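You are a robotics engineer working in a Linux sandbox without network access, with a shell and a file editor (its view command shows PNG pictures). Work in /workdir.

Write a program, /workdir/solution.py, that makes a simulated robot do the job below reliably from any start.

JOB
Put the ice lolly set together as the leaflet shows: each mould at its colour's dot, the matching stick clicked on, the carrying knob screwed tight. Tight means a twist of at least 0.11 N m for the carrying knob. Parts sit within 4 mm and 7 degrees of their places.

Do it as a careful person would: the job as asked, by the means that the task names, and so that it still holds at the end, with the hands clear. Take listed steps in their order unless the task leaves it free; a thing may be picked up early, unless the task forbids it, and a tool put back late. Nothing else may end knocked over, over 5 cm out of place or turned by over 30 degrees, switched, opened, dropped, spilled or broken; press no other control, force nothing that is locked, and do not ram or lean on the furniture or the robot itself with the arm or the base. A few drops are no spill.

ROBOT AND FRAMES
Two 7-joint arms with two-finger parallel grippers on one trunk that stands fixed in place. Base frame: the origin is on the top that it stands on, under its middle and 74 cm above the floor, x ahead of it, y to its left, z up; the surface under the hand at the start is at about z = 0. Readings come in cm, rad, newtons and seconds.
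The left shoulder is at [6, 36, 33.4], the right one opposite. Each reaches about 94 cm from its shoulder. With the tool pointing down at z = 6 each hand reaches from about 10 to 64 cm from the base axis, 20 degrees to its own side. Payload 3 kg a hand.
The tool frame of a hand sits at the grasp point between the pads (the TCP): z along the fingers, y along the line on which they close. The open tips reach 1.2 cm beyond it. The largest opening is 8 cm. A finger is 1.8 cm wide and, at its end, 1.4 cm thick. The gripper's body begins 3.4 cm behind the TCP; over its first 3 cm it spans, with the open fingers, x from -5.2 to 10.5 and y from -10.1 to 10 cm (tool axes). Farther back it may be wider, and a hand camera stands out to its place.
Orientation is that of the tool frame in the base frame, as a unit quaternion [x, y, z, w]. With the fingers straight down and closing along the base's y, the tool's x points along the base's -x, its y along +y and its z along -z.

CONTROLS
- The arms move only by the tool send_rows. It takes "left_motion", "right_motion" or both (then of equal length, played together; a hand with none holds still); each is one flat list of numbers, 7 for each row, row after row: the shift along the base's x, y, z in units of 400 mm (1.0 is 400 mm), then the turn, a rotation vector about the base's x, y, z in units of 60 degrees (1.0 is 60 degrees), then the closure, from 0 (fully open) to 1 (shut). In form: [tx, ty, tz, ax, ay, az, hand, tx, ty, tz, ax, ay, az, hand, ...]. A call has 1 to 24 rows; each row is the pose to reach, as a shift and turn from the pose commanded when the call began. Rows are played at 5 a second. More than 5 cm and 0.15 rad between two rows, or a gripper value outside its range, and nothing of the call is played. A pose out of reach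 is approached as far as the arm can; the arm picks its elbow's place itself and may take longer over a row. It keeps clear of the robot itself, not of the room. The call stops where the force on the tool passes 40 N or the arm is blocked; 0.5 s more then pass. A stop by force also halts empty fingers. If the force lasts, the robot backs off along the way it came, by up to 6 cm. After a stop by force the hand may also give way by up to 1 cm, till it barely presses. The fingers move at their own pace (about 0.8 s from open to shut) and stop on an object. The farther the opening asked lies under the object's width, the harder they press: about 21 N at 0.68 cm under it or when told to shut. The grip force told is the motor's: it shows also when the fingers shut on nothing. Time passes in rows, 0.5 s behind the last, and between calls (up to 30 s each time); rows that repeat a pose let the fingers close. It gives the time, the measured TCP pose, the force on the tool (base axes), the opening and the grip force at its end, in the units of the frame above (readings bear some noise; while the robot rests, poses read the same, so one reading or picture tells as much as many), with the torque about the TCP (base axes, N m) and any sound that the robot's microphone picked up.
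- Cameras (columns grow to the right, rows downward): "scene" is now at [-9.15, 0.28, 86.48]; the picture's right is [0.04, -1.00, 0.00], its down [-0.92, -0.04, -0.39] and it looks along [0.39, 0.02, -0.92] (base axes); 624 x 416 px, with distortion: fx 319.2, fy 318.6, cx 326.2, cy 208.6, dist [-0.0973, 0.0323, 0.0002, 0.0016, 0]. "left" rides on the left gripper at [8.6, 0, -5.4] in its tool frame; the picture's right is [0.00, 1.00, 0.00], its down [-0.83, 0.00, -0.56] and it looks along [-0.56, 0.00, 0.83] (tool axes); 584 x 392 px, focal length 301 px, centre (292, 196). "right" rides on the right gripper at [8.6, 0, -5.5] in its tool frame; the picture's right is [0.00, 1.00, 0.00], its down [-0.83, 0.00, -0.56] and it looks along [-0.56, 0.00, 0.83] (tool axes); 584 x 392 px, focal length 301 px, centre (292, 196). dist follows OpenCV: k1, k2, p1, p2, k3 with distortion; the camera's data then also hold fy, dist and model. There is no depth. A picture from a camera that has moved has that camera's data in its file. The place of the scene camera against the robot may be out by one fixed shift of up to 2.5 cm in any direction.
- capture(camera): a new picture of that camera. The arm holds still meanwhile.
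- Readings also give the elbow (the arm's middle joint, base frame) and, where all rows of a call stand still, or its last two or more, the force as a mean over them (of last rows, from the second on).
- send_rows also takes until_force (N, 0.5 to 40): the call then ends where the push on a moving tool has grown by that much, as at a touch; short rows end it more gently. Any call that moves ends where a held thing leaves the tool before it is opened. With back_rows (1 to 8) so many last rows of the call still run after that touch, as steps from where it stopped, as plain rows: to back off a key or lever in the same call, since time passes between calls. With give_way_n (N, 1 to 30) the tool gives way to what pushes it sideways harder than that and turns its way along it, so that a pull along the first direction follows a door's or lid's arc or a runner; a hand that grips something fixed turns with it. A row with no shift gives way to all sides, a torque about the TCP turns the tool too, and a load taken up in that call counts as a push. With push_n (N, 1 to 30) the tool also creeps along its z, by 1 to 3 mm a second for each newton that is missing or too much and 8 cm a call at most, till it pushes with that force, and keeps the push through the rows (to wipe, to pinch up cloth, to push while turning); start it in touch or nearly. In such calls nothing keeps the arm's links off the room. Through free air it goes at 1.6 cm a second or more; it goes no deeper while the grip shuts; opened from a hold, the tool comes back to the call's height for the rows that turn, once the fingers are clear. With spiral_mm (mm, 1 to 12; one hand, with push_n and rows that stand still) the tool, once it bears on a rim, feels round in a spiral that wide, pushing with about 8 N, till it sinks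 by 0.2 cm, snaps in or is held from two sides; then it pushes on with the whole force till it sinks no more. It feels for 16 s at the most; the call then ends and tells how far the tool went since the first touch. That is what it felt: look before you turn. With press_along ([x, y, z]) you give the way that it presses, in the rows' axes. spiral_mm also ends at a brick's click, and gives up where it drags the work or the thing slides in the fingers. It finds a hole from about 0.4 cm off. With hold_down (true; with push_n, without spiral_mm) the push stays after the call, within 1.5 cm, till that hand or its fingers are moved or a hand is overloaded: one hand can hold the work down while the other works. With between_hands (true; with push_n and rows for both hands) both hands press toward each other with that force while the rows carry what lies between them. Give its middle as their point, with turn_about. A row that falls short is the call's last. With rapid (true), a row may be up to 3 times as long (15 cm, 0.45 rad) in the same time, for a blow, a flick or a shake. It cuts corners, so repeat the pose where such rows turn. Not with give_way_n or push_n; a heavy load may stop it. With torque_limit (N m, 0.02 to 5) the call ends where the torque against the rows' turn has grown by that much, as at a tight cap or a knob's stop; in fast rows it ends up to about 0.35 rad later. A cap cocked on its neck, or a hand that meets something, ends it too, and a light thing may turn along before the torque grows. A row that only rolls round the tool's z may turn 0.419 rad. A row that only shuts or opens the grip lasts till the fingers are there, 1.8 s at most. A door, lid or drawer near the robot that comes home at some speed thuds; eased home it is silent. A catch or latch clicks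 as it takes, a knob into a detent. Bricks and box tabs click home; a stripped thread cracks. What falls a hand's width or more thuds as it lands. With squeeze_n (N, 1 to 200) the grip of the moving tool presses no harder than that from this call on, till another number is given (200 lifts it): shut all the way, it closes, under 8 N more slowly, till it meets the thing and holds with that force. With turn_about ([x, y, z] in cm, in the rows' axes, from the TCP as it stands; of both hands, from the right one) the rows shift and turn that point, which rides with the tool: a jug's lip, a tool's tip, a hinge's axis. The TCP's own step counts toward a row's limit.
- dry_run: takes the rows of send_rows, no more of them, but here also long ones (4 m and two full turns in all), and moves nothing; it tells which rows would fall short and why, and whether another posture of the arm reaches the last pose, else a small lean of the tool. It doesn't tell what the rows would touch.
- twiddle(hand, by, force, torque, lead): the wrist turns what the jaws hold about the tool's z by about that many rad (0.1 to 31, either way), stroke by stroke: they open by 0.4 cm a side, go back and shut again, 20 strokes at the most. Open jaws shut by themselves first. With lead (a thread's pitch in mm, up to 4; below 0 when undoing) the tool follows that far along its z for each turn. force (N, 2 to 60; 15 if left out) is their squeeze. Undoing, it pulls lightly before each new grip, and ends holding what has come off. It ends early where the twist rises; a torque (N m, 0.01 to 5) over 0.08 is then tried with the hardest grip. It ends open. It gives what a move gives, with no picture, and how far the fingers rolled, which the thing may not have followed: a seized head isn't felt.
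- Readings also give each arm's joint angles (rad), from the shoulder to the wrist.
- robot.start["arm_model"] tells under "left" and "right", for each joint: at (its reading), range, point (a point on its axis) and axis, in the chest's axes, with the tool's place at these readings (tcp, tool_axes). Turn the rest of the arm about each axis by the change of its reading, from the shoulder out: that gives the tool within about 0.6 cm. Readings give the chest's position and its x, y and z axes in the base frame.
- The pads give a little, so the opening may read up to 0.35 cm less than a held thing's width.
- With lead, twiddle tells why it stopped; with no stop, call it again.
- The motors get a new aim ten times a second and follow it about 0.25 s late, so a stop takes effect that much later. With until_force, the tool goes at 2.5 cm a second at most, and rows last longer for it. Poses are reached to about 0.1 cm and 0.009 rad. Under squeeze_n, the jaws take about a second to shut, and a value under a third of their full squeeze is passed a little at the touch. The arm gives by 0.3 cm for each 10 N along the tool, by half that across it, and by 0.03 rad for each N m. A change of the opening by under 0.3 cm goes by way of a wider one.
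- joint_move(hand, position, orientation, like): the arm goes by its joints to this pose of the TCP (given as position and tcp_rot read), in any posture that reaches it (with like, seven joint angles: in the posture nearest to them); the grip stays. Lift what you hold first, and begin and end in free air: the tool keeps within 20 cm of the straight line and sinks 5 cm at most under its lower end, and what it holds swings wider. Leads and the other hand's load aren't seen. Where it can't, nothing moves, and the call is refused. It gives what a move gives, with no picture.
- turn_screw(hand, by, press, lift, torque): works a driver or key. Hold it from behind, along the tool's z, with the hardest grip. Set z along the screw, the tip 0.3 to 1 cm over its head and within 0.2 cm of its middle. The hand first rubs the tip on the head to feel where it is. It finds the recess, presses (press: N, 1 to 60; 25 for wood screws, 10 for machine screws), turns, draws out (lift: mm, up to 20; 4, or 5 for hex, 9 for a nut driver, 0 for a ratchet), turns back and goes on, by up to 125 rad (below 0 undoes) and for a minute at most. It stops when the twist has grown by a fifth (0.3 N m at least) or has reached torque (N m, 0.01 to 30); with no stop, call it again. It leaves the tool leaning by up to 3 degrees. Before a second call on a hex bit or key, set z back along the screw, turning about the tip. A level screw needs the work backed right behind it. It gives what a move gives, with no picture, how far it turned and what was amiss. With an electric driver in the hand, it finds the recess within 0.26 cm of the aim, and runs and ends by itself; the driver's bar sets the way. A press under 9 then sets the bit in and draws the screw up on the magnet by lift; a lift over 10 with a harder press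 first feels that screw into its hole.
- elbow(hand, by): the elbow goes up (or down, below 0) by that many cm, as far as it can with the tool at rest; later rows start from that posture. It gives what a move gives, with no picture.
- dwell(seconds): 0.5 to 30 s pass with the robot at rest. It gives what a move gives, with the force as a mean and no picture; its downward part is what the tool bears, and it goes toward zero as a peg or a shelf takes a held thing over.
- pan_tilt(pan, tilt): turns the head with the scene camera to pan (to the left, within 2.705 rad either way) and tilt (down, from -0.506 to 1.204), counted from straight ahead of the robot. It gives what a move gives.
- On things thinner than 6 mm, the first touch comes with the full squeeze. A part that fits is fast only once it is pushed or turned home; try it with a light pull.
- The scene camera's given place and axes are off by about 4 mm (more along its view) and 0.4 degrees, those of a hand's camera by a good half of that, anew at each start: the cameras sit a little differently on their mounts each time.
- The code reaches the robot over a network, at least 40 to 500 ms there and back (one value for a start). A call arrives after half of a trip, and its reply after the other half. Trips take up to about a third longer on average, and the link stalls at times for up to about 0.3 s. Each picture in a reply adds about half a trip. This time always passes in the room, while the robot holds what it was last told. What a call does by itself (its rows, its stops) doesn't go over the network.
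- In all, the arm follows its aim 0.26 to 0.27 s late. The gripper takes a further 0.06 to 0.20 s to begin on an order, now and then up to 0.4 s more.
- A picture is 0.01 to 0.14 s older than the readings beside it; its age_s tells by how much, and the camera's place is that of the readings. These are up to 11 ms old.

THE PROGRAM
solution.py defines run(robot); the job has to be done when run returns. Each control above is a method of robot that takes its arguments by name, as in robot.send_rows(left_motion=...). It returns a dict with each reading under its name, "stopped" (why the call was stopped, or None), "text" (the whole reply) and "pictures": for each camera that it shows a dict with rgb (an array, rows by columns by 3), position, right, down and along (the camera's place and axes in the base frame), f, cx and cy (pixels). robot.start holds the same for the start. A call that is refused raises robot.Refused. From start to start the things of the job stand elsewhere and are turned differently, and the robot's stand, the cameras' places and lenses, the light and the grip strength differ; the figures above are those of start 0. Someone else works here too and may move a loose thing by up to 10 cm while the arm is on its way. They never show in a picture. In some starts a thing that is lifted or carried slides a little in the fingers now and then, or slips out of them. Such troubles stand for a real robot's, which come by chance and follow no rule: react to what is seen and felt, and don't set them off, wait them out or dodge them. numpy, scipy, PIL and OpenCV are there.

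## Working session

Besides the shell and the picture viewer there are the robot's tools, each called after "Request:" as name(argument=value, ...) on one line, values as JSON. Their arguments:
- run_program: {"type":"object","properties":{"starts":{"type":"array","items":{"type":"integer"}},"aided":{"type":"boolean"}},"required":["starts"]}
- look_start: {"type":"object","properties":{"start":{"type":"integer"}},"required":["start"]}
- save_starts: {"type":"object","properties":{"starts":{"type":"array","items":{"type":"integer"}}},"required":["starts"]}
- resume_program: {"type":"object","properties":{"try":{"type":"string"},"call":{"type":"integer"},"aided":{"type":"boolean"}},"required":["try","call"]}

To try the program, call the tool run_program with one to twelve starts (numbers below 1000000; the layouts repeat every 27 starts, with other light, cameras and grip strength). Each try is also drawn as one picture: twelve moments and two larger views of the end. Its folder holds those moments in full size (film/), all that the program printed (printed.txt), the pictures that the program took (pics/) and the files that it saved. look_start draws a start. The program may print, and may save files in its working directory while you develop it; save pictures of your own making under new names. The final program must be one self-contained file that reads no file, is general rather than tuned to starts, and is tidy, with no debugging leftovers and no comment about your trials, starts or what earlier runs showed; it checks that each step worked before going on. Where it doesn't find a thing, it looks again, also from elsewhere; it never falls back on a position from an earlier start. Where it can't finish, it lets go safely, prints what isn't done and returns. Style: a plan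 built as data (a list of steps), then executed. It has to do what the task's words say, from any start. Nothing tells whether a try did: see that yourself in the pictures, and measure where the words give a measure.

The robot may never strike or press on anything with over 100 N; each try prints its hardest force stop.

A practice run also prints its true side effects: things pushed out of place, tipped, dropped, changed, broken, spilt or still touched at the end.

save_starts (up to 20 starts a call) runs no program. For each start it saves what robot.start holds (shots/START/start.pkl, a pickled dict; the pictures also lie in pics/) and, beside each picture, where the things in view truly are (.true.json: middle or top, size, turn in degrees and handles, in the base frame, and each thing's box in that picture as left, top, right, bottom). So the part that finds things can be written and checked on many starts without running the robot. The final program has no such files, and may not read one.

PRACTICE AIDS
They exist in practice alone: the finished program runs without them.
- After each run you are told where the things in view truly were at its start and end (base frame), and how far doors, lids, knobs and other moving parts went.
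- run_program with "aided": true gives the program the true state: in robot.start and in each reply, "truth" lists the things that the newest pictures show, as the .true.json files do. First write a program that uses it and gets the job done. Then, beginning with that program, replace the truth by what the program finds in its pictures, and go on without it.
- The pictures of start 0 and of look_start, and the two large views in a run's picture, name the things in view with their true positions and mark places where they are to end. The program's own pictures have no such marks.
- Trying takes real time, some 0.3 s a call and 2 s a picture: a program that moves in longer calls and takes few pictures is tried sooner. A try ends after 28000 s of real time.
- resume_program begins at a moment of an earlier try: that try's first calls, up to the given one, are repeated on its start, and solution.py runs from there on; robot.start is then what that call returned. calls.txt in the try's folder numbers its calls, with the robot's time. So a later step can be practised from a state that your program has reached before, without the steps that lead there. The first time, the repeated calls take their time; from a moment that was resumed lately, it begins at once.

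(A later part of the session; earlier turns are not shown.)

```bash
cd /workdir; cat src/70_looking.py
```

```text
# ----------------------------------------------------------------------------
# Looking with the hand cameras.
# ----------------------------------------------------------------------------

# From where to where the left hand looks over its half of the table; the right does the same.
OVERVIEW = [((50, 38, 44), (48, 42, 0)), ((34, 42, 42), (24, 42, 0)),
            ((26, 14, 42), (24, 26, 0)), ((46, 6, 42), (38, 6, 0))]
FROM_ELSEWHERE = [((30, 4, 40), (10, 10, 0)), ((26, 26, 40), (46, 30, 0)), ((54, 26, 44), (64, 32, 0)),
                  ((52, 44, 40), (34, 30, 0)), ((28, 46, 42), (8, 54, 0))]
CLOSE = 22.0
FAINT = 0.3
SLID = np.array([0.4, 0.08, 0.3, 0.012, 0.012, 0.012])
PIVOTED = np.array([0.8, 0.12, 0.8, 0.02, 0.25, 0.02])
ASKEW = np.array([0.6, 0.3, 0.6, 0.15, 0.25, 0.15])
NEAR_BY = np.array([0.4, 0.4, 0.3, 0.06, 0.06, 0.08])
STANDING = np.array([0.4, 0.4, 0.03, 0.003, 0.003, 0.08])
LEANING = np.array([0.4, 0.4, 0.1, 0.15, 0.15, 0.08])
IN_RACK = np.array([0.3, 0.3, 1e-3, 1e-4, 1e-4, 0.03])


def clarity(edges):
    """Like match, but for however little of the outline is in view; None if that is too little."""
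    contrast = np.concatenate([np.zeros(0)] + [found.contrast for found in edges])
    return contrast.mean() if len(contrast) > 20 else None


def is_missing(seen, least):
    """Whether a clarity shows that a thing is not there, as against hidden."""
    return seen is not None and seen < least


class Eyes:
    def __init__(self, robot):
        self.robot, self.scene = robot, robot.scene

    def look(self, hands, eyes, target, eye_costs):
        """A picture of the target from one of the eyes, or None if no hand gets there."""
        cameras = frame_along(target - eyes, EY)[:, None] @ turn(2, np.arange(12) * np.pi / 6)
        cameras[..., :3, 3] = eyes[:, None]
        tools = cameras.reshape(-1, 4, 4) @ inverse(CAMERA_MOUNT)
        options = []
        for hand in hands:
            space = self.robot.space(hand, hand.carried())
            fitting = np.flatnonzero(space.solids.gap(space.carried.at(tools)) > TRAVEL_MARGIN)
            q, index = hand.arm.postures(tools[fitting], margin=0.15)
            cost = hand.arm.awkwardness(q) + 0.2 * length(q - hand.q) + eye_costs[fitting[index] // 12]
            q, cost = q[hand.unbarred(q)], cost[hand.unbarred(q)]
            best = space.cheapest(q, cost)
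            if best is not None:
                options.append((cost[best], hand, q[best]))
        for _, hand, q in sorted(options, key=lambda option: option[0]):
            with contextlib.suppress(NoWay):
                self.robot.go(hand, q)
                return self.robot.picture(hand)
        return None

    def look_from(self, hand, eye, target):
        asides = np.concatenate([[0 * EX, 4 * EZ], ring(4, 0, 4), ring(6, 7, 4)])
        view = self.look([hand], eye + asides, np.array(target, float), 0.08 * length(asides))
        return [view] if view else []

    def look_closely(self, part):
        """A picture of a part from near by, from a side that it has not been seen from yet."""
        points, middle = apply(part.pose, probes(part.shape)[0]), part.pose[:3, 3]
        directions, solids = sphere_points(130)[:39], self.scene.solids([part]) + self.scene.feet
        costs = 1 - directions[:, 2] + [4 * solids.hides(middle + CLOSE * way, points).mean() for way in directions]
        for view in self.close_views(part):
            costs += 2 * ramp(directions @ unit(view.eye() - middle), 0.65, 1)
        return self.look(self.robot.hands, middle + CLOSE * directions, middle, costs)

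    @staticmethod
    def close_views(part):
        return [view for view in part.views if length(view.eye() - part.pose[:3, 3]) < CLOSE + 4]

    def sweep(self, outlooks):
        views = []
        for hand in self.robot.hands:
            side = np.array([1, np.sign(hand.arm.shoulder[1]), 1])
            own = [view for eye, target in outlooks for view in self.look_from(hand, side * eye, side * target)]
            if own:
                hand.lens.balance(own)
            views += own
        return views

    def view_rack(self):
        """Pictures of the rack from both of its long sides, with both hands."""
        views = []
        for hand, ahead in zip(self.robot.hands, (1, -1)):
            middle = apply(self.scene.rack.pose, [RACK_TOP * EZ])[0]
            for eye in apply(self.scene.rack.pose, [(5 * ahead, 12, 30), (-5 * ahead, -12, 30)]):
                views += self.look_from(hand, eye, middle)
        return views

    def survey(self, outlooks):
        """Finds everything anew, and learns how the cameras sit on their mounts."""
        scene, lenses = self.scene, [hand.lens for hand in self.robot.hands]
        for hand in self.robot.hands:
            self.robot.rest(hand)
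        scene.unseen, scene.outdated = UNSEEN, True
        views = self.sweep(outlooks)
        rack = find_rack(views)
        if rack is None:
            views += self.sweep(FROM_ELSEWHERE)
            rack = find_rack(views)
        if rack is None:
            raise Trouble("the rack is not to be seen")
        wanted = [part for part in scene.parts.values() if not part.is_set and not self.robot.holder(part)]
        for part in wanted:
            part.forget()
        scene.move_rack(rack)
        scene.move_rack(calibrate(views, lenses, scene.rack.pose, scene.in_rack()))
        scene.find_furniture(views)
        scene.find_parts(views, wanted)
        scene.find_block(views)
        scene.move_rack(calibrate(views + self.view_rack(), lenses, scene.rack.pose, scene.in_rack()))
        scene.outdated = False

    def lose_track(self, thing):
        self.scene.outdated = True
        return Trouble(f"the {thing.name} is not where it was")

    def locate(self, part):
        """Makes sure of a part's pose; one that lies about is looked at from near by."""
        if part.pose is None:
            self.survey(OVERVIEW + FROM_ELSEWHERE)
        if part.pose is None:
            raise Trouble(f"the {part.name} is not to be seen")
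        for _ in range(4):
            if part.match > GOOD_MATCH and (part.pose[2, 2] > 0.99 or len(self.close_views(part)) > 1):
                return
            view = self.look_closely(part)
            if view is None:
                return
            part.views = part.views + [view]
            if len(part.views) > 1:
                part.pose, part.match = fit_part(part.views, part, part.pose, self.scene.solids([part]))
                if part.match < GOOD_MATCH:
                    self.scene.find_near(part.views, part, part.pose[:3, 3], upright=False)
                if is_missing(self.refit(part, view, NEAR_BY / 4)[1], FAINT):
                    raise self.lose_track(part)

    def locate_neighbours(self, part):
        """The close pictures of a part also show how the parts beside it lie."""
        for other in self.scene.lying_near(part):
            if other.match < GOOD_MATCH and len(self.close_views(part)) > 1:
                self.scene.find_near(part.views, other, other.pose[:3, 3], upright=False)

    def refit(self, part, view, spread=NEAR_BY):
        """A part's pose in one new picture, and how clearly it is there."""
        solids = self.scene.solids([part])
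        if stands(part.shape, part.pose):
            T, edges = fit([view], part.top(), stood_up(part.shape, part.pose), solids, np.minimum(spread, STANDING))
        else:
            T, edges = fit([view], part.outlines(), part.pose, solids, spread)
        return T, clarity(edges)

    def confirm(self, hand, part):
        """Updates the pose of the part that the hand hovers over; earlier pictures count if they agree."""
        view = self.robot.picture(hand)
        T, seen = self.refit(part, view)
        if seen is None:
            return
        least = FAINT if part.shape is KNOB else 0.4 if part.lies() else 0.7
        if seen < least or unlike(part.shape, T, part.pose) > 2:
            raise self.lose_track(part)
        if part.lies():
            agreed, edges = fit(self.close_views(part) + [view], part.outlines(), part.pose, self.scene.solids([part]))
            if (clarity([found for found in edges if found.view is view]) or 0) > seen - 0.1:
                T = agreed
        part.pose = T

    def inspect(self, hand, views, may_pivot=True):
        """Measures how the load lies in the fingers; the first view is the hand's own.

        Gives how clearly it is there, or None if too little of it would be in view.
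        """
        tool, solids = views[0].given @ inverse(CAMERA_MOUNT), self.scene.furniture()

        def attempt(guess, spread, doubt):
            T, edges = fit(views, hand.load.outlines(), tool @ guess @ hand.held, solids, spread, frame=tool)
            return match(edges) - doubt, inverse(tool) @ T, clarity(edges)

        best = attempt(np.eye(4), SLID, 0)
        guesses = [(np.eye(4), PIVOTED, 0.04), (np.eye(4), ASKEW, 0.08)]
        guesses += [(turn(1, pitch) @ shift(x, 0, z), PIVOTED, 0.04 + 0.1 * abs(pitch))
                    for pitch, x, z in itertools.product((0, -0.3, 0.3, -0.6, 0.6), (-0.5, 0.5), (0, 1))]
        guesses += [(turn(axis, angle), ASKEW, 0.1) for axis in (0, 2) for angle in (-0.3, 0.3)]
        for k, guess in enumerate(guesses if may_pivot and best[2] is not None else []):
            if k > 1 and (best[2] or 0) > 0.75:
                break
            best = max(best, attempt(*guess), key=lambda one: one[0])
        if (best[2] or 0) > (0.45 if may_pivot else 0.6):
            hand.held = best[1]
        return best[2]

    def find_rack_again(self, views, hiding):
        """Updates the rack's pose from its dots."""
        rack, edges = fit(views, [(DOTS[colour], colour) for colour in COLOURS], self.scene.rack.pose, hiding,
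                          IN_RACK, (0.8, 0.4, 0.2, 0.15))
        if is_missing(clarity(edges), 0.4):
            raise self.lose_track(self.scene.rack)
        self.scene.move_rack(rack)

    def find_seat(self, hand, view, seat):
        """Where the load has to go, from a picture taken above its seat."""
        scene, part = self.scene, hand.load
        load = part.shape.boxes.at(hand.tool @ hand.held)
        if part.shape is not STICK:
            self.find_rack_again([view], scene.in_rack() + load)
            return scene.rack.pose @ seat
        with contextlib.suppress(Trouble):
            self.find_rack_again([view], scene.in_rack() + load)
        mould = scene.parts[f"{part.colour} mould"]
        mould.pose, edges = fit([view], [(MOUTH, part.colour)], scene.rack.pose @ mould.seat,
                                scene.in_rack([mould]) + load, IN_RACK * [1, 1, 1, 1, 1, 2], (0.6, 0.4, 0.2, 0.15))
        if is_missing(clarity(edges), 0.4):
            raise self.lose_track(mould)
        return mould.pose @ inverse(mould.seat) @ seat

    def sits_right(self, part, views):
        """Whether pictures show the part in its seat."""
        T, edges = fit(views, part.top(), part.pose, self.scene.in_rack([part]), STANDING)
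        return not is_missing(clarity(edges), 0.35) and self.scene.off_seat(part, T) < 1.0

    def check_lean(self, stick, views):
        """Notes the pose of a stick that leans, as it does with a mould that has tipped in its slot."""
        T, edges = fit(views, stick.top(), stick.pose, self.scene.in_rack([stick]), LEANING)
        stick.is_straight = (clarity(edges) or 0) < 0.45 or T[2, 2] > np.cos(np.radians(5))
        if not stick.is_straight:
            stick.pose = T

    def review(self):
        """Looks the set over from the top down; a part that is not seen in its seat is no longer taken as set."""
        scene = self.scene
        if scene.outdated:
            self.survey(OVERVIEW)
        views = self.view_rack()
        self.find_rack_again(views, scene.in_rack())
        for part in reversed(scene.parts.values()):
            if not part.is_set or (part.shape is MOULD and scene.parts[f"{part.colour} stick"].is_set):
                continue
            if part.shape is STICK:
                self.check_lean(part, views)
            if part.is_straight and not self.sits_right(part, views):
                print(f"The {part.name} is not seen in its seat.")
                part.is_set, part.is_tight, scene.outdated = False, False, True
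```

```bash
cd /workdir; cat src/65_planning.py
```

```text
# ----------------------------------------------------------------------------
# Choosing grips.  Costs are in no unit: 0 is as easy as can be, 2 is about
# the bother of passing a part to the other hand.
# ----------------------------------------------------------------------------

HOVER, RISE, FINGERTIP = 5.0, 8.0, 1.2
PASSING_COST, CLEARING_COST, AWKWARD = 2.0, 3.0, 7.0
MEETING_PLACES = np.array([(34, -12, 26), (34, 12, 26), (38, 0, 36)], float)

# Where a shape may be held: the point, the axis along which the fingers close, the width
# there, the cost, and by how many degrees the pads may be askew and still get a hold.
GRIP_SITES = {
    MOULD: [((0, 0, 3.6), EY, 2.5, 0.0, 30), ((0, 0, 3.6), EX, 4.5, 0.6, 15),
            ((0, 0, -1.6), EY, 2.15, 0.2, 30), ((0, 0, -1.6), EX, 4.15, 0.3, 15)],
    STICK: [((0, 0, 3.3), EY, 1.2, 0.0, 45), ((0, 0, 3.1), EX, 2.2, 0.7, 30),
            ((0, 0, -2.0), EY, 0.3, 0.1, 45), ((0, 0, -3.4), EY, 0.3, 0.2, 45),
            ((0, 0, -2.0), EX, 1.2, 0.3, 30), ((0, 0, -3.4), EX, 1.2, 0.4, 30),
            ((0, 0, 1.1), EY, 3.2, 1.5, 15), ((0, 0, 1.1), EX, 5.4, 1.5, 15),
            ((-2.25, 0, 0.8), EZ, 1.0, 1.0, 30), ((2.25, 0, 0.8), EZ, 1.0, 1.0, 30),
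            ((0, -1.35, 1.1), EZ, 0.4, 0.5, 45), ((0, 1.35, 1.1), EZ, 0.4, 0.5, 45)],
    KNOB: [((0, 0, 4.4), EY, 3.1, 0.0, 0), ((0, 0, 0.3), EY, 1.2, 0.2, 45), ((0, 0, -2.3), EY, 1.2, 0.3, 45)]}

# tool is in the part's frame; short is how far the TCP stays back from the point that is held.
GRIP = np.dtype([("tool", float, (4, 4)), ("width", float), ("opening", float), ("short", float),
                 ("cost", float), ("play", float), ("number", int)])

# The hand hovers in that posture; way_out holds the shifts that free the part.
Pick = namedtuple("Pick", "cost hand grip posture way_out", defaults=[None] * 4)


def swept(tool, opening):
    """The gripper on its way in to a pose."""
    return [gripper(opening).at(backed(tool, by)) for by in (0, HOVER / 2, HOVER)]


def least_gap(solids, sweep):
    return np.min([solids.gap(boxes, 1.5) for boxes in sweep], 0)


def tightness(gap, least=0.1):
    return np.where(gap < least, np.inf, 2.5 * np.maximum(0.8 - gap, 0))


@functools.cache
def grips_of(shape):
    """All the grips with the pads flat on a shape."""
    grips = []
    for point, axis, width, cost, play in GRIP_SITES[shape]:
        ahead = EX if axis is EZ else -EZ
        site = pose(np.stack([np.cross(axis, ahead), axis, ahead], -1), point)
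        for pitch, flip, short in itertools.product(np.radians(np.arange(0, 360, 15)), (0, np.pi), (0, 0.5, 0.9)):
            tool = backed(site @ turn(1, pitch) @ turn(2, flip), short)
            if least_gap(shape.boxes, swept(tool, width + 1.4) + [gripper(width + 0.3).at(tool)]) > 0.05:
                for spin in np.radians(np.arange(0, 180, 30) if shape.is_round else [0]):
                    grips.append((turn(2, spin) @ tool, width, width + 1.4, short, cost + 1.6 * short,
                                  np.radians(play + 1), len(grips)))
    return np.array(grips, GRIP).view(np.recarray)


@functools.cache
def askew_grips(shape):
    """The grips, and the same turned a little off.  Closing the pads squares the part up again."""
    spins = np.concatenate([[0 * EX]] + [ring(np.radians(15 * k), 0, 4 + 4 * k)[:, [0, 2, 1]] for k in (1, 2, 3)])
    number, which = np.nonzero(length(spins) < grips_of(shape).play[:, None])
    grips, angle = grips_of(shape)[number], length(spins[which])
    contact = shift(np.outer(grips.short, EZ))
    grips.tool = grips.tool @ contact @ pose(rotation_of(spins[which])) @ inverse(contact)
    grips.opening = np.minimum(grips.opening + 2.2 * angle, WIDEST - 0.1)
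    grips.cost += 2.2 * angle / np.sqrt(grips.play)
    return grips


@functools.cache
def room_for(shape, number):
    """Which grips leave room for the other hand to take the grip of that number."""
    grips = grips_of(shape)
    return least_gap(joined(swept(grips.tool[number], grips.opening[number])), swept(grips.tool, grips.opening)) > 0.8


class Planner:
    def __init__(self, robot):
        self.robot, self.scene = robot, robot.scene

    def reach(self, hand, paths, without=(), other_at=RESTING):
        q, cost = self.robot.space(hand, GRIPPER_BODY, other_at, without).reach(paths)
        return q, np.where(hand.unbarred(q), cost, np.inf)

    def settings(self, hand, part, grips, openings):
        """For each grip: the cost of setting the part in, the posture above its seat, and that seat."""
        count = 6 if part.shape.is_round else 2
        seats = part.seat @ turn(2, np.arange(count) * 2 * np.pi / count)
        tools = (self.scene.rack.pose @ seats @ grips[:, None]).reshape(-1, 4, 4)
        lean = np.arccos(np.clip(-tools[:, 2, 2], -1, 1))
        cost = np.where(lean < (0.4 if part.shape.is_round else 1.1), lean + lean ** 2, np.inf)
        near = self.scene.solids([part]).near(tools[0, :3, 3], 35)
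        some = np.flatnonzero(cost < np.inf)
        opening = np.repeat(openings, count)[some]
        sweep = swept(tools[some], opening) + [gripper(opening).at(raised(tools[some], by)) for by in (2, RISE / 2)]
        cost[some] += tightness(least_gap(near, sweep), 0.25)
        some, q = np.flatnonzero(cost < np.inf), np.zeros((len(tools), 7))
        q[some], effort = self.reach(hand, np.stack([backed(tools[some], HOVER), tools[some],
                                                     raised(tools[some], RISE)], 1), [part])
        cost[some] += effort
        best = cost.reshape(-1, count).argmin(1)
        rows = np.arange(len(grips)) * count + best
        return cost[rows], q[rows], seats[best]

    def onward(self, part):
        """For each hand: what it would cost to get the part to its seat from each of its grips."""
        grips = grips_of(part.shape)
        deep = grips[(grips.short < 0.6) & (grips.cost < 1.0)]
        setting = {hand: self.settings(hand, part, deep.tool, deep.opening)[0] for hand in self.robot.hands}
        costs = {}
        for hand, own in setting.items():
            others = setting[self.robot.other(hand)] + deep.cost
            cost = np.full(len(grips), (own + deep.cost).min() + 2.5 * PASSING_COST)
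            cost[deep.number] = np.minimum(cost[deep.number], own)
            for k in np.argsort(others)[:10]:
                cost = np.minimum(cost, np.where(room_for(part.shape, deep.number[k]), others[k] + PASSING_COST, np.inf))
            costs[hand] = cost
        return costs

    def surroundings(self, part):
        """What the fingers must not touch near a part, and the parts that lie about."""
        lying = [other for other in self.scene.parts.values() if other.lies() and other is not part]
        hard = self.scene.solids(lying + [part, self.scene.heaps]) + self.scene.feet
        return hard.near(part.pose[:3, 3], 35), joined(other.solids() for other in lying)

    def way_out(self, part, hard):
        """The shifts that free a part: out of its holder, or from under what overhangs it."""
        if not part.lies():
            return np.outer((0.25, RISE / 2, RISE), part.pose[:3, 2])
        asides = np.concatenate([[0 * EX]] + [ring(by, 0.25) for by in (2, 4, 7, 10)])
        ways = np.stack([asides, asides + 2.5 * EZ, asides + 5.5 * EZ], 1)
        on_the_way = np.concatenate([ways[:, :1] / 2 + 0.3 * EZ, ways + 0.3 * EZ, ways + 1.5 * EZ], 1)
        moved = part.shape.boxes.at(shift(on_the_way) @ part.pose)
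        gaps = np.minimum(hard.gap(moved).min(1), -0.3)
        if self.scene.stand.pose is not None and part.pose[2, 3] < STAND_TOP - 1:
            gaps += np.minimum(self.scene.stand.above().gap(moved)[:, -1], 0)
        return ways[(gaps - 0.05 * length(asides)).argmax()]

    def pick(self, part):
        """The best way to pick a part up; its cost is infinite if there is none."""
        hard, lying = self.surroundings(part)
        way_out, onward = self.way_out(part, hard), self.onward(part)
        best = self.pick_along(part, way_out, hard, lying, onward)
        if best.cost == np.inf and part.lies():
            return self.pick_along(part, way_out[:-1], hard, lying, onward)
        return best

    def pick_along(self, part, way_out, hard, lying, onward):
        grips = askew_grips(part.shape)
        tools = part.pose @ grips.tool
        cost = grips.cost + 0.4 * (1 + tools[:, 2, 2])
        if part.is_in_holder():
            # Pads that close askew would turn the holder along with the part.
            cost += 3 * (grips.cost - grips_of(part.shape).cost[grips.number])
        for failed in part.failed_grips:
            distance, angle = apart(tools, failed)
            cost += 1.5 * np.exp(-(distance / 2) ** 2 - (angle / 0.5) ** 2)
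        hope = cost + np.minimum(*onward.values())[grips.number]
        hope[(tools[:, 2, 2] > 0.1) | (apply(tools, SHUT_GRIPPER.T[:, :3, 3])[..., 2].min(-1) < 0.5)] = np.inf
        best = Pick(np.inf)
        for some in batches(np.argsort(hope), 150):
            if hope[some[0]] >= best.cost - 0.1:
                break
            crowding = self.crowding(part, grips[some], hard, lying, way_out)
            for hand in self.robot.hands:
                total = cost[some] + crowding + onward[hand][grips.number[some]]
                few = np.argsort(total)[:min(50, np.sum(total < best.cost))]
                paths = [shift(by) @ tools[some[few]] for by in way_out[::-1]] + [backed(tools[some[few]], HOVER)]
                q, effort = self.reach(hand, np.stack(paths, 1), [part, self.scene.heaps])
                if len(few) and (total[few] + effort).min() < best.cost:
                    k = (total[few] + effort).argmin()
                    best = Pick(total[few[k]] + effort[k], hand, grips[some[few[k]]], q[k], way_out)
        return best

    def crowding(self, part, grips, hard, lying, way_out):
        """For each grip: the cost of too little room and of a poor view.

        At a price, the gripper may brush a part that lies beside, or dent a heap of cloth.
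        """
        tools, heaps = part.pose @ grips.tool, self.scene.heaps
        cost = tightness(hard.gap(gripper(grips.opening).at(tools), 1.5))
        some = cost < np.inf
        if some.any():
            sweep = swept(tools[some], grips.opening[some])
            carried = [gripper(grips.width[some]).at(shift(by) @ tools[some]) for by in way_out]
            points = apply(part.pose, probes(part.shape)[0])
            eyes = (backed(tools[some], HOVER) @ CAMERA_MOUNT)[:, :3, 3]
            beside = least_gap(lying, sweep)
            cost[some] = (tightness(least_gap(hard, sweep + carried)) + tightness(least_gap(heaps, sweep + carried), -2)
                          + tightness(beside, -0.8) + 3 * (beside < -0.1)
                          + np.where(least_gap(part.solids(), sweep) < 0.05, np.inf, 0)
                          + [1.5 * (hard + lying + heaps).hides(eye, points).mean() for eye in eyes])
        return cost

    def clearing(self, part, worth):
        """The shift of the stand that best frees a part for less than that is worth, or None.

        With it come the parts that lie in the stand's way.
        """
        scene, stand, best = self.scene, self.scene.stand, (None, [])
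        if stand.pose is None or stand.solids().nearest(part.pose[:3, 3]) > 15:
            return best
        lying = [other for other in scene.parts.values() if other.lies() and other is not part]
        fixed = (scene.solids(scene.riders(stand) + lying + [stand]) + scene.feet)[1:]
        for far, side in itertools.product((4, 8, 11), range(4)):
            facing, (ahead, across) = stand.pose @ turn(2, side * np.pi / 2), np.roll(STAND_HALF, side)
            by, path = far * facing[:3, 0], Boxes.spanning((ahead, ahead + far, -across, across, 0.5, 11)).at(facing)
            in_the_way = [other for other in lying if other.solids().gap(path) < 0.3]
            price = CLEARING_COST + 0.2 * far + PASSING_COST * len(in_the_way)
            helps = part in scene.riders(stand) or by @ (part.pose - stand.pose)[:3, 3] < 0
            if helps and price < worth and fixed.gap(path) > 0.3 and self.sliding(stand, by):
                with scene.supposing(scene.lying_near(part) + in_the_way):
                    scene.slide(stand, by)
                    cost = self.pick(part).cost + price
                if cost < worth:
                    worth, best = cost, (by, in_the_way)
        return best

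    def drawing_out(self, part):
        """The shift of the rack that brings a part's seat within reach, or None if none is needed or helps."""
        scene, rack = self.scene, self.scene.rack

        def effort():
            return min(costs.min() for costs in self.onward(part).values())

        if effort() < np.inf:
            return None
        fixed, least, best = (scene.solids(scene.riders(rack) + [rack]) + scene.feet)[1:], np.inf, None
        for by in ring(2.5, 0, 8):
            if fixed.gap(rack.solids().at(shift(by))) > 0.3 and self.sliding(rack, by):
                with scene.supposing([]):
                    scene.slide(rack, by)
                    cost = effort()
                if cost < least:
                    least, best = cost, by
        return best

    def sliding(self, holder, by):
        """The best hand to slide a holder with, its posture to hover in and its pose on the holder; or None."""
        scene, riders = self.scene, self.scene.riders(holder)
        lean, flip, _ = lattice((0, -0.2, 0.2, -0.4, 0.4), (0, np.pi), [0]).T
        tips = shift(holder.pose[:3, 3] + holder.corner * EZ) @ frame_along(-EZ, holder.pose[:3, 1])
        tools, options = backed(tips @ turn(1, lean) @ turn(2, flip), FINGERTIP), []
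        gaps = [scene.solids(without + [holder]).gap(gripper(WIDEST).at(T), 1.5)
                for without, T in (([], tools), (riders, shift(by) @ tools))]
        paths = np.stack([raised(shift(by) @ tools, HOVER), shift(by) @ tools, tools, raised(tools, HOVER)], 1)
        for hand in self.robot.hands:
            q, effort = self.reach(hand, paths, riders)
            options += zip(tightness(np.minimum(*gaps)) + 2 * np.abs(lean) + effort, [hand] * len(q), q, tools)
        best = min(options, key=lambda option: option[0])
        return best[1:] if best[0] < np.inf else None

    def from_above(self, part, point):
        """The best hand to come straight down on a point with, and the posture and pose to hover in."""
        tools = shift(point) @ turn(1, np.pi) @ turn(2, np.arange(12) * np.pi / 6)
        options = []
        for hand in self.robot.hands:
            q, cost = self.reach(hand, np.stack([tools, backed(tools, HOVER)], 1), [part])
            options += zip(cost + 0.1 * length(q - hand.q), [hand] * len(q), q, backed(tools, HOVER))
        best = min(options, key=lambda option: option[0])
        if best[0] == np.inf:
            raise NoWay("no arm reaches it from above")
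        return best[1:]

    def passing(self, giver, opening):
        """The other hand's best grip on the giver's load, and both postures and tool poses to meet in."""
        taker, part = self.robot.other(giver), giver.load
        grips = grips_of(part.shape)
        gap = least_gap(joined(swept(inverse(giver.held), opening)), swept(grips.tool, grips.opening))
        cost = grips.cost + self.onward(part)[taker] + np.where(gap < 0.4, np.inf, 0.6 * np.maximum(2 - gap, 0))
        for k in np.argsort(cost)[:min(6, np.sum(cost < np.inf))]:
            meeting = self.meeting(giver, taker, grips[k])
            if meeting:
                return (grips[k],) + meeting
        raise Trouble("the hands cannot meet")

    def meeting(self, giver, taker, grip):
        turns = frame_along(sphere_points(60), EX)[:, None] @ turn(2, np.arange(10) * np.pi / 5)
        places = (shift(MEETING_PLACES)[:, None, None] @ turns).reshape(-1, 4, 4)
        giving, taking = places @ inverse(giver.held), places @ grip.tool
        ease = sum(tools[:, :3, 2] @ [0.1, -0.6 * np.sign(hand.arm.shoulder[1]), -0.8]
                   for hand, tools in ((giver, giving), (taker, taking)))
        some = np.argsort(-ease)[:120]
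        giving, taking = giving[some], taking[some]
        q_giver, giver_cost = self.reach(giver, np.stack([backed(giving, HOVER), giving], 1), other_at=None)
        q_taker, taker_cost = self.reach(taker, np.stack([taking, backed(taking, HOVER)], 1), other_at=None)
        cost = giver_cost + taker_cost + 0.02 * giving[:, 2, 3]
        for k in np.argsort(cost)[:30]:
            if cost[k] == np.inf:
                break
            close = taker.arm.follow(q_taker[k], taking[k])[0]
            space = Space(taker.arm, GRIPPER_BODY, GRIPPER_BODY.at(giving[k]), giver.arm.balls(giver.arm.frames(q_giver[k])))
            if (space.clearance(np.array([q_taker[k], close])).min() > 0.3
                    and self.robot.space(giver, giver.carried()).clearance(q_giver[k, None]) > TRAVEL_MARGIN):
                return q_giver[k], giving[k], q_taker[k], backed(taking[k], HOVER)
        return None
```

```bash
cd /workdir; cat src/60_robot.py src/55_scene.py
```

```text
# ----------------------------------------------------------------------------
# Driving the robot.
# ----------------------------------------------------------------------------

EMPTY = 0.08


class Trouble(Exception):
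    """Something went other than planned."""


class NoWay(Trouble):
    """An arm cannot get to where it should; nothing else has happened."""


class Hand:
    """One arm with its gripper and camera, as last read.

    aim is the pose last commanded; held is the pose of the load in the tool's frame, and
    release the opening that lets go of it.
    """

    def __init__(self, name, start):
        self.name, self.lens = name, Lens()
        self.arm = Arm(start["arm_model"][name], np.array(start["chest position"]))
        self.read(start)
        self.aim, self.closure = self.tool, 0.0
        self.load, self.held, self.release = None, np.eye(4), WIDEST
        self.barred = []

    def read(self, reply):
        self.q = np.array(reply[self.name + "_joint angles"])
        self.tool = pose(Rotation.from_quat(reply[self.name + "_tcp_rot"]).as_matrix(),
                         reply[self.name + "_position"])
        self.opening = reply[self.name + "_opening"]

    def lag(self, goal):
        """The shift that is missing from the tool to a pose."""
        return (goal - self.tool)[:3, 3]

    def room_to_roll(self):
        """How far the last joint lets the tool turn anticlockwise and clockwise."""
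        return (self.q[6] - self.arm.low[6], self.arm.high[6] - self.q[6])[::int(self.arm.mirror)]

    def carried(self, without=None):
        """The gripper and its load, in the tool's frame."""
        boxes = gripper(self.opening)
        return boxes if self.load in (None, without) else boxes + self.load.shape.boxes.at(self.held)

    def outline(self, without=None):
        """The arm and all it carries as boxes, for telling what they hide."""
        frames = self.arm.frames(self.q)
        links = Boxes(frames[BALL_LINK] @ shift(self.arm.ball_places), np.outer(BALL_RADIUS, [0.9] * 3))
        return links + self.arm.foot + self.carried(without).at(self.tool)

    def unbarred(self, q):
        """Which postures are unlike those that the arm would not go to."""
        return np.abs(q[:, None] - np.reshape(self.barred, (-1, 7))).max(-1).min(-1, initial=9) > 0.2


class Robot:
    """Moves the two hands clear of each other and of what the scene holds."""

    def __init__(self, link, scene):
        self.link, self.scene = link, scene
        self.hands = [Hand(name, link.start) for name in HANDS]
        self.dice, self.sounds, self.stopped = np.random.default_rng(0), [], ""

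    def other(self, hand):
        return self.hands[hand is self.hands[0]]

    def holder(self, part):
        return next((hand for hand in self.hands if hand.load is part), None)

    def call(self, control, **arguments):
        reply = getattr(self.link, control)(**arguments)
        for hand in self.hands:
            hand.read(reply)
        self.sounds.append(str(reply.get("heard")))
        self.stopped = reply["stopped"] or ""
        for hand in self.hands:
            if hand.load and hand.opening < EMPTY:
                hand.load, self.scene.outdated = None, True
                for either in self.hands:
                    either.aim = either.tool
                raise Trouble("it slipped out of the fingers")
        return reply

    def picture(self, hand, of_load=None):
        picture = self.link.capture(camera=hand.name)["pictures"][hand.name]
        return View(picture, hand.tool, hand.lens, joined(either.outline(of_load) for either in self.hands))

    def space(self, hand, carried, other_at=RESTING, without=()):
        """The hand's space with the other arm in some posture, or with only that arm's root."""
        other = self.other(hand)
        solids = self.scene.solids(without) + other.arm.foot
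        frames = other.arm.frames(RESTING if other_at is None else other_at)
        if other_at is None:
            return Space(hand.arm, carried, solids, other.arm.balls(frames)[ROOT_BALLS])
        return Space(hand.arm, carried, solids + other.carried().at(frames[6]), other.arm.balls(frames))

    def travel(self, hand, goal, tool=None):
        """Goes through free air to a posture; tool is the exact pose wanted there.

        Where the robot will not take a leg, other and roomier ways are tried.
        """
        barred = []
        for margin in TRAVEL_MARGIN * np.array([1, 2.5, 4, 2.5, 1.5, 1]):
            space = self.space(hand, hand.carried(), self.other(hand).q)
            way = space.route(hand.q, goal, self.dice, margin, barred)
            if way is None and not barred:
                break
            for q in [q for a, b in zip([hand.q] + way, way) for q in space.legs(a, b)] if way else []:
                if not self.swing(hand, q, tool if q is way[-1] and tool is not None else hand.arm.tool(q)):
                    barred.append((hand.q + q) / 2)
                    break
                if q is way[-1]:
                    return
        hand.barred.append(goal)
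        raise NoWay(f"no way for the {hand.name} arm")

    def swing(self, hand, q, tool, halvings=3):
        """Goes straight to a posture; tells whether the robot took it.  With a load it may take only short legs."""
        try:
            reply = self.call("joint_move", hand=hand.name, position=tool[:3, 3].tolist(), like=q.tolist(),
                              orientation=Rotation.from_matrix(tool[:3, :3]).as_quat().tolist())
        except self.link.Refused:
            middle = (hand.q + q) / 2
            return (hand.load is not None and halvings > 0
                    and self.swing(hand, middle, hand.arm.tool(middle), halvings - 1)
                    and self.swing(hand, q, tool, halvings - 1))
        hand.aim = hand.tool if reply["stopped"] else tool
        if reply["stopped"]:
            self.scene.outdated = True
            raise Trouble(f"the {hand.name} arm was stopped on its way")
        return np.abs(hand.q - q).max() < 0.4

    def rest(self, hand):
        """Takes an arm up and back; if the other arm bars its way, that one goes first."""
        if np.abs(hand.q - RESTING).max() > 0.15:
            try:
                self.travel(hand, RESTING)
            except NoWay:
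                self.travel(self.other(hand), RESTING)
                self.travel(hand, RESTING)

    def go(self, hand, goal, tool=None):
        """Travels with the other arm out of the way."""
        self.rest(self.other(hand))
        self.travel(hand, goal, tool)

    def rows(self, hand, poses, **options):
        """Plays poses as rows; tells whether they ran to their end."""
        steps = difference(hand.aim, np.array(poses))
        rows = np.column_stack([steps / np.repeat([40.0, np.pi / 3], 3), np.full(len(steps), hand.closure)])
        reply = self.call("send_rows", **{hand.name + "_motion": rows.ravel().tolist()}, **options)
        fell_short = any("out of reach" in key for key in reply) and length(hand.lag(poses[-1])) > 0.3
        if fell_short or "measured" in self.stopped:
            hand.aim = hand.tool
        elif reply["stopped"]:
            share = -hand.lag(hand.aim) @ steps[-1, :3] / (steps[-1, :3] @ steps[-1, :3] + 1e-9)
            hand.aim = nudged(hand.aim, share * steps[-1])
        else:
            hand.aim = poses[-1]
        return not (reply["stopped"] or fell_short)

    def glide(self, hand, goal, step=1.5, **options):
        """Moves the tool in a straight line and lets it come to rest; tells whether it got there."""
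        move = difference(hand.aim, goal)
        count = int(max(length(move[:3]) / step, length(move[3:]) / 0.08)) + 1
        poses = list(nudged(hand.aim, np.linspace(0, 1, count + 1)[1:, None] * move)) + [goal]
        return all(self.rows(hand, some, **options) for some in batches(poses, 24))

    def roll(self, hand, angle, advance=0.0, step=0.3, **options):
        """Turns the tool clockwise about its own axis while it goes ahead along it."""
        shares = np.linspace(0, 1, int(abs(angle) / step) + 2)[1:]
        poses = hand.aim @ turn(2, angle * shares) @ shift(np.outer(shares, advance * EZ))
        return all(self.rows(hand, some, **options) for some in batches(poses, 24))

    def jaws(self, hand, opening, **options):
        hand.closure = float(np.clip(1 - opening / WIDEST, 0, 1))
        self.rows(hand, [hand.aim], **options)
# ----------------------------------------------------------------------------
# What is known of the room.
# ----------------------------------------------------------------------------

# The mast between the arms: its foot, its neck, the plate on that and the leaning pole.
MAST = Boxes.spanning((-5.3, 5.3, -5.3, 5.3, 0, 5), (-4, 4, -3.2, 3.2, 5, 9), (-11, 7.4, -2.5, 2.5, 9, 11),
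                      (-12, 2.2, -3, 3, 11, 14), (-12, 2.2, -2.5, 2.5, 14, 95))
UNSEEN = Boxes.spanning((16, 100, -100, 100, 0, 27))
GOOD_MATCH, POOR_MATCH = 0.6, 0.3


class Scene:
    def __init__(self, start):
        self.rack, self.stand = Holder("rack", RACK), Holder("stand", STAND)
        self.block, self.leaflet = Thing("block", BLOCK), Thing("leaflet", LEAFLET)
        parts = [Part(f"{colour} {kind}", shape, colour, shift(RACK_SLOTS[colour] + height * EZ))
                 for kind, shape, height in (("mould", MOULD, 4.5), ("stick", STICK, 7.6)) for colour in COLOURS]
        self.parts = {part.name: part for part in parts + [Part("knob", KNOB, "white", shift(0, 0, 11.0))]}
        self.things = {"rack": self.rack, "stand": self.stand, **self.parts}
        arms = [Arm(start["arm_model"][name], start["chest position"]) for name in HANDS]
        self.feet = joined(arm.foot + column(5.8, -33, 0).at(shift(arm.shoulder)) for arm in arms)
        self.back, self.right, self.left = 66.0, -52.0, 50.0
        self.heaps, self.unseen, self.outdated = Boxes(), UNSEEN, True

    def furniture(self, without=()):
        """The table, the walls with the window's sill and handle, and the large things on it."""
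        back, right = self.back + 0.8, self.right - 1.5
        room = Boxes.spanning((-100, 100, -100, 100, -10, 0), (back, 110, -100, 100, 0, 200),
                              (-100, 100, -110, right, 0, 200), (back - 6.5, back, -100, 100, 17, 25),
                              (back - 7, back, -100, 100, 52, 72))
        things = [thing for thing in (self.rack, self.block, self.stand, self.leaflet) if thing not in without]
        return room + MAST + joined(thing.solids() for thing in things)

    def solids(self, without=()):
        loose = [part.solids() for part in self.parts.values() if part not in without]
        return self.furniture(without) + self.unseen + joined(loose + [self.heaps] * (self.heaps not in without))

    def in_rack(self, without=()):
        return joined(part.solids() for part in self.parts.values() if part.is_set and part not in without)

    def lying_near(self, part):
        """The other parts that lie so near a part, or near each other, that they may touch."""
        group = [part]
        for member in group:
            group += [other for other in self.parts.values()
                      if other.lies() and other not in group and apart(other.pose, member.pose)[0] < 10]
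        return group[1:]

    def off_seat(self, part, T):
        return unlike(part.shape, T, self.rack.pose @ part.seat)

    def move_rack(self, T):
        for part in self.parts.values():
            if part.is_set:
                part.pose = T @ inverse(self.rack.pose) @ part.pose
        self.rack.pose = T

    def riders(self, holder):
        """The parts that go along with a holder."""
        return [part for part in self.parts.values()
                if part.pose is not None and holder.above().nearest(part.pose[:3, 3] + EZ) < 0]

    def slide(self, holder, by):
        for thing in self.riders(holder) + [holder]:
            thing.pose = shift(by) @ thing.pose

    @contextlib.contextmanager
    def supposing(self, gone):
        """Within this, some parts are taken as gone; afterwards every thing has its pose back."""
        poses = {thing: thing.pose for thing in self.things.values()}
        for part in gone:
            part.pose = None
        try:
            yield
        finally:
            for thing, T in poses.items():
                thing.pose = T

    def find_furniture(self, views):
        self.back, self.right, self.left = find_table(views)
        volume = Volume(views, (-5, -80, 0), (85, 80, 20), 1.0)
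        self.leaflet.pose = find_leaflet(volume, self.rack.pose)
        self.stand.pose = find_stand(volume, self.rack.solids() + self.leaflet.solids() + self.feet,
                                     (8, self.right + 6), (self.back - 6, self.left - 6))
        self.heaps, self.unseen = find_heaps(volume, self.left), Boxes()

    def find_parts(self, views, wanted):
        """Looks for upright parts first, since they hide and explain much of the rest."""
        fixed = self.furniture() + self.heaps + self.feet
        volume = Volume(views, (-8, self.right, 0.5), (self.back, self.left + 12, 13), 1.0, fixed[1:])
        free = fixed.nearest(volume.points) > 0.3
        agreement = {colour: presence(volume, colour, fixed) * free for colour in {part.colour for part in wanted}}
        for upright in (True, False):
            for part in wanted:
                twins = joined(other.solids() for other in self.parts.values()
                               if other is not part and other.colour == part.colour and other.match > GOOD_MATCH)
                apart_from_twins = twins.nearest(volume.points) > 1.5
                for place in sightings(volume, agreement[part.colour] * apart_from_twins):
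                    if part.match < GOOD_MATCH + 0.08:
                        self.find_near(views, part, place, upright)

    def find_block(self, views):
        """Once most moulds are out of the block, it is taken to stay where it is."""
        moulds = [part.pose for part in self.parts.values()
                  if part.shape is MOULD and part.match > GOOD_MATCH and self.off_seat(part, part.pose) > 2]
        known, self.block.pose = self.block.pose, None
        found = find_block(views, moulds, self.solids()[1:] + self.feet)
        self.block.pose = known if found is None else found

    def find_near(self, views, part, place, upright):
        doubtful = [other for other in self.parts.values() if other is part or other.match < GOOD_MATCH]
        found = find_part(views, part, place, self.solids(doubtful), upright)
        if found[1] > max(part.match, POOR_MATCH):
            part.pose, part.match, part.views = found
```

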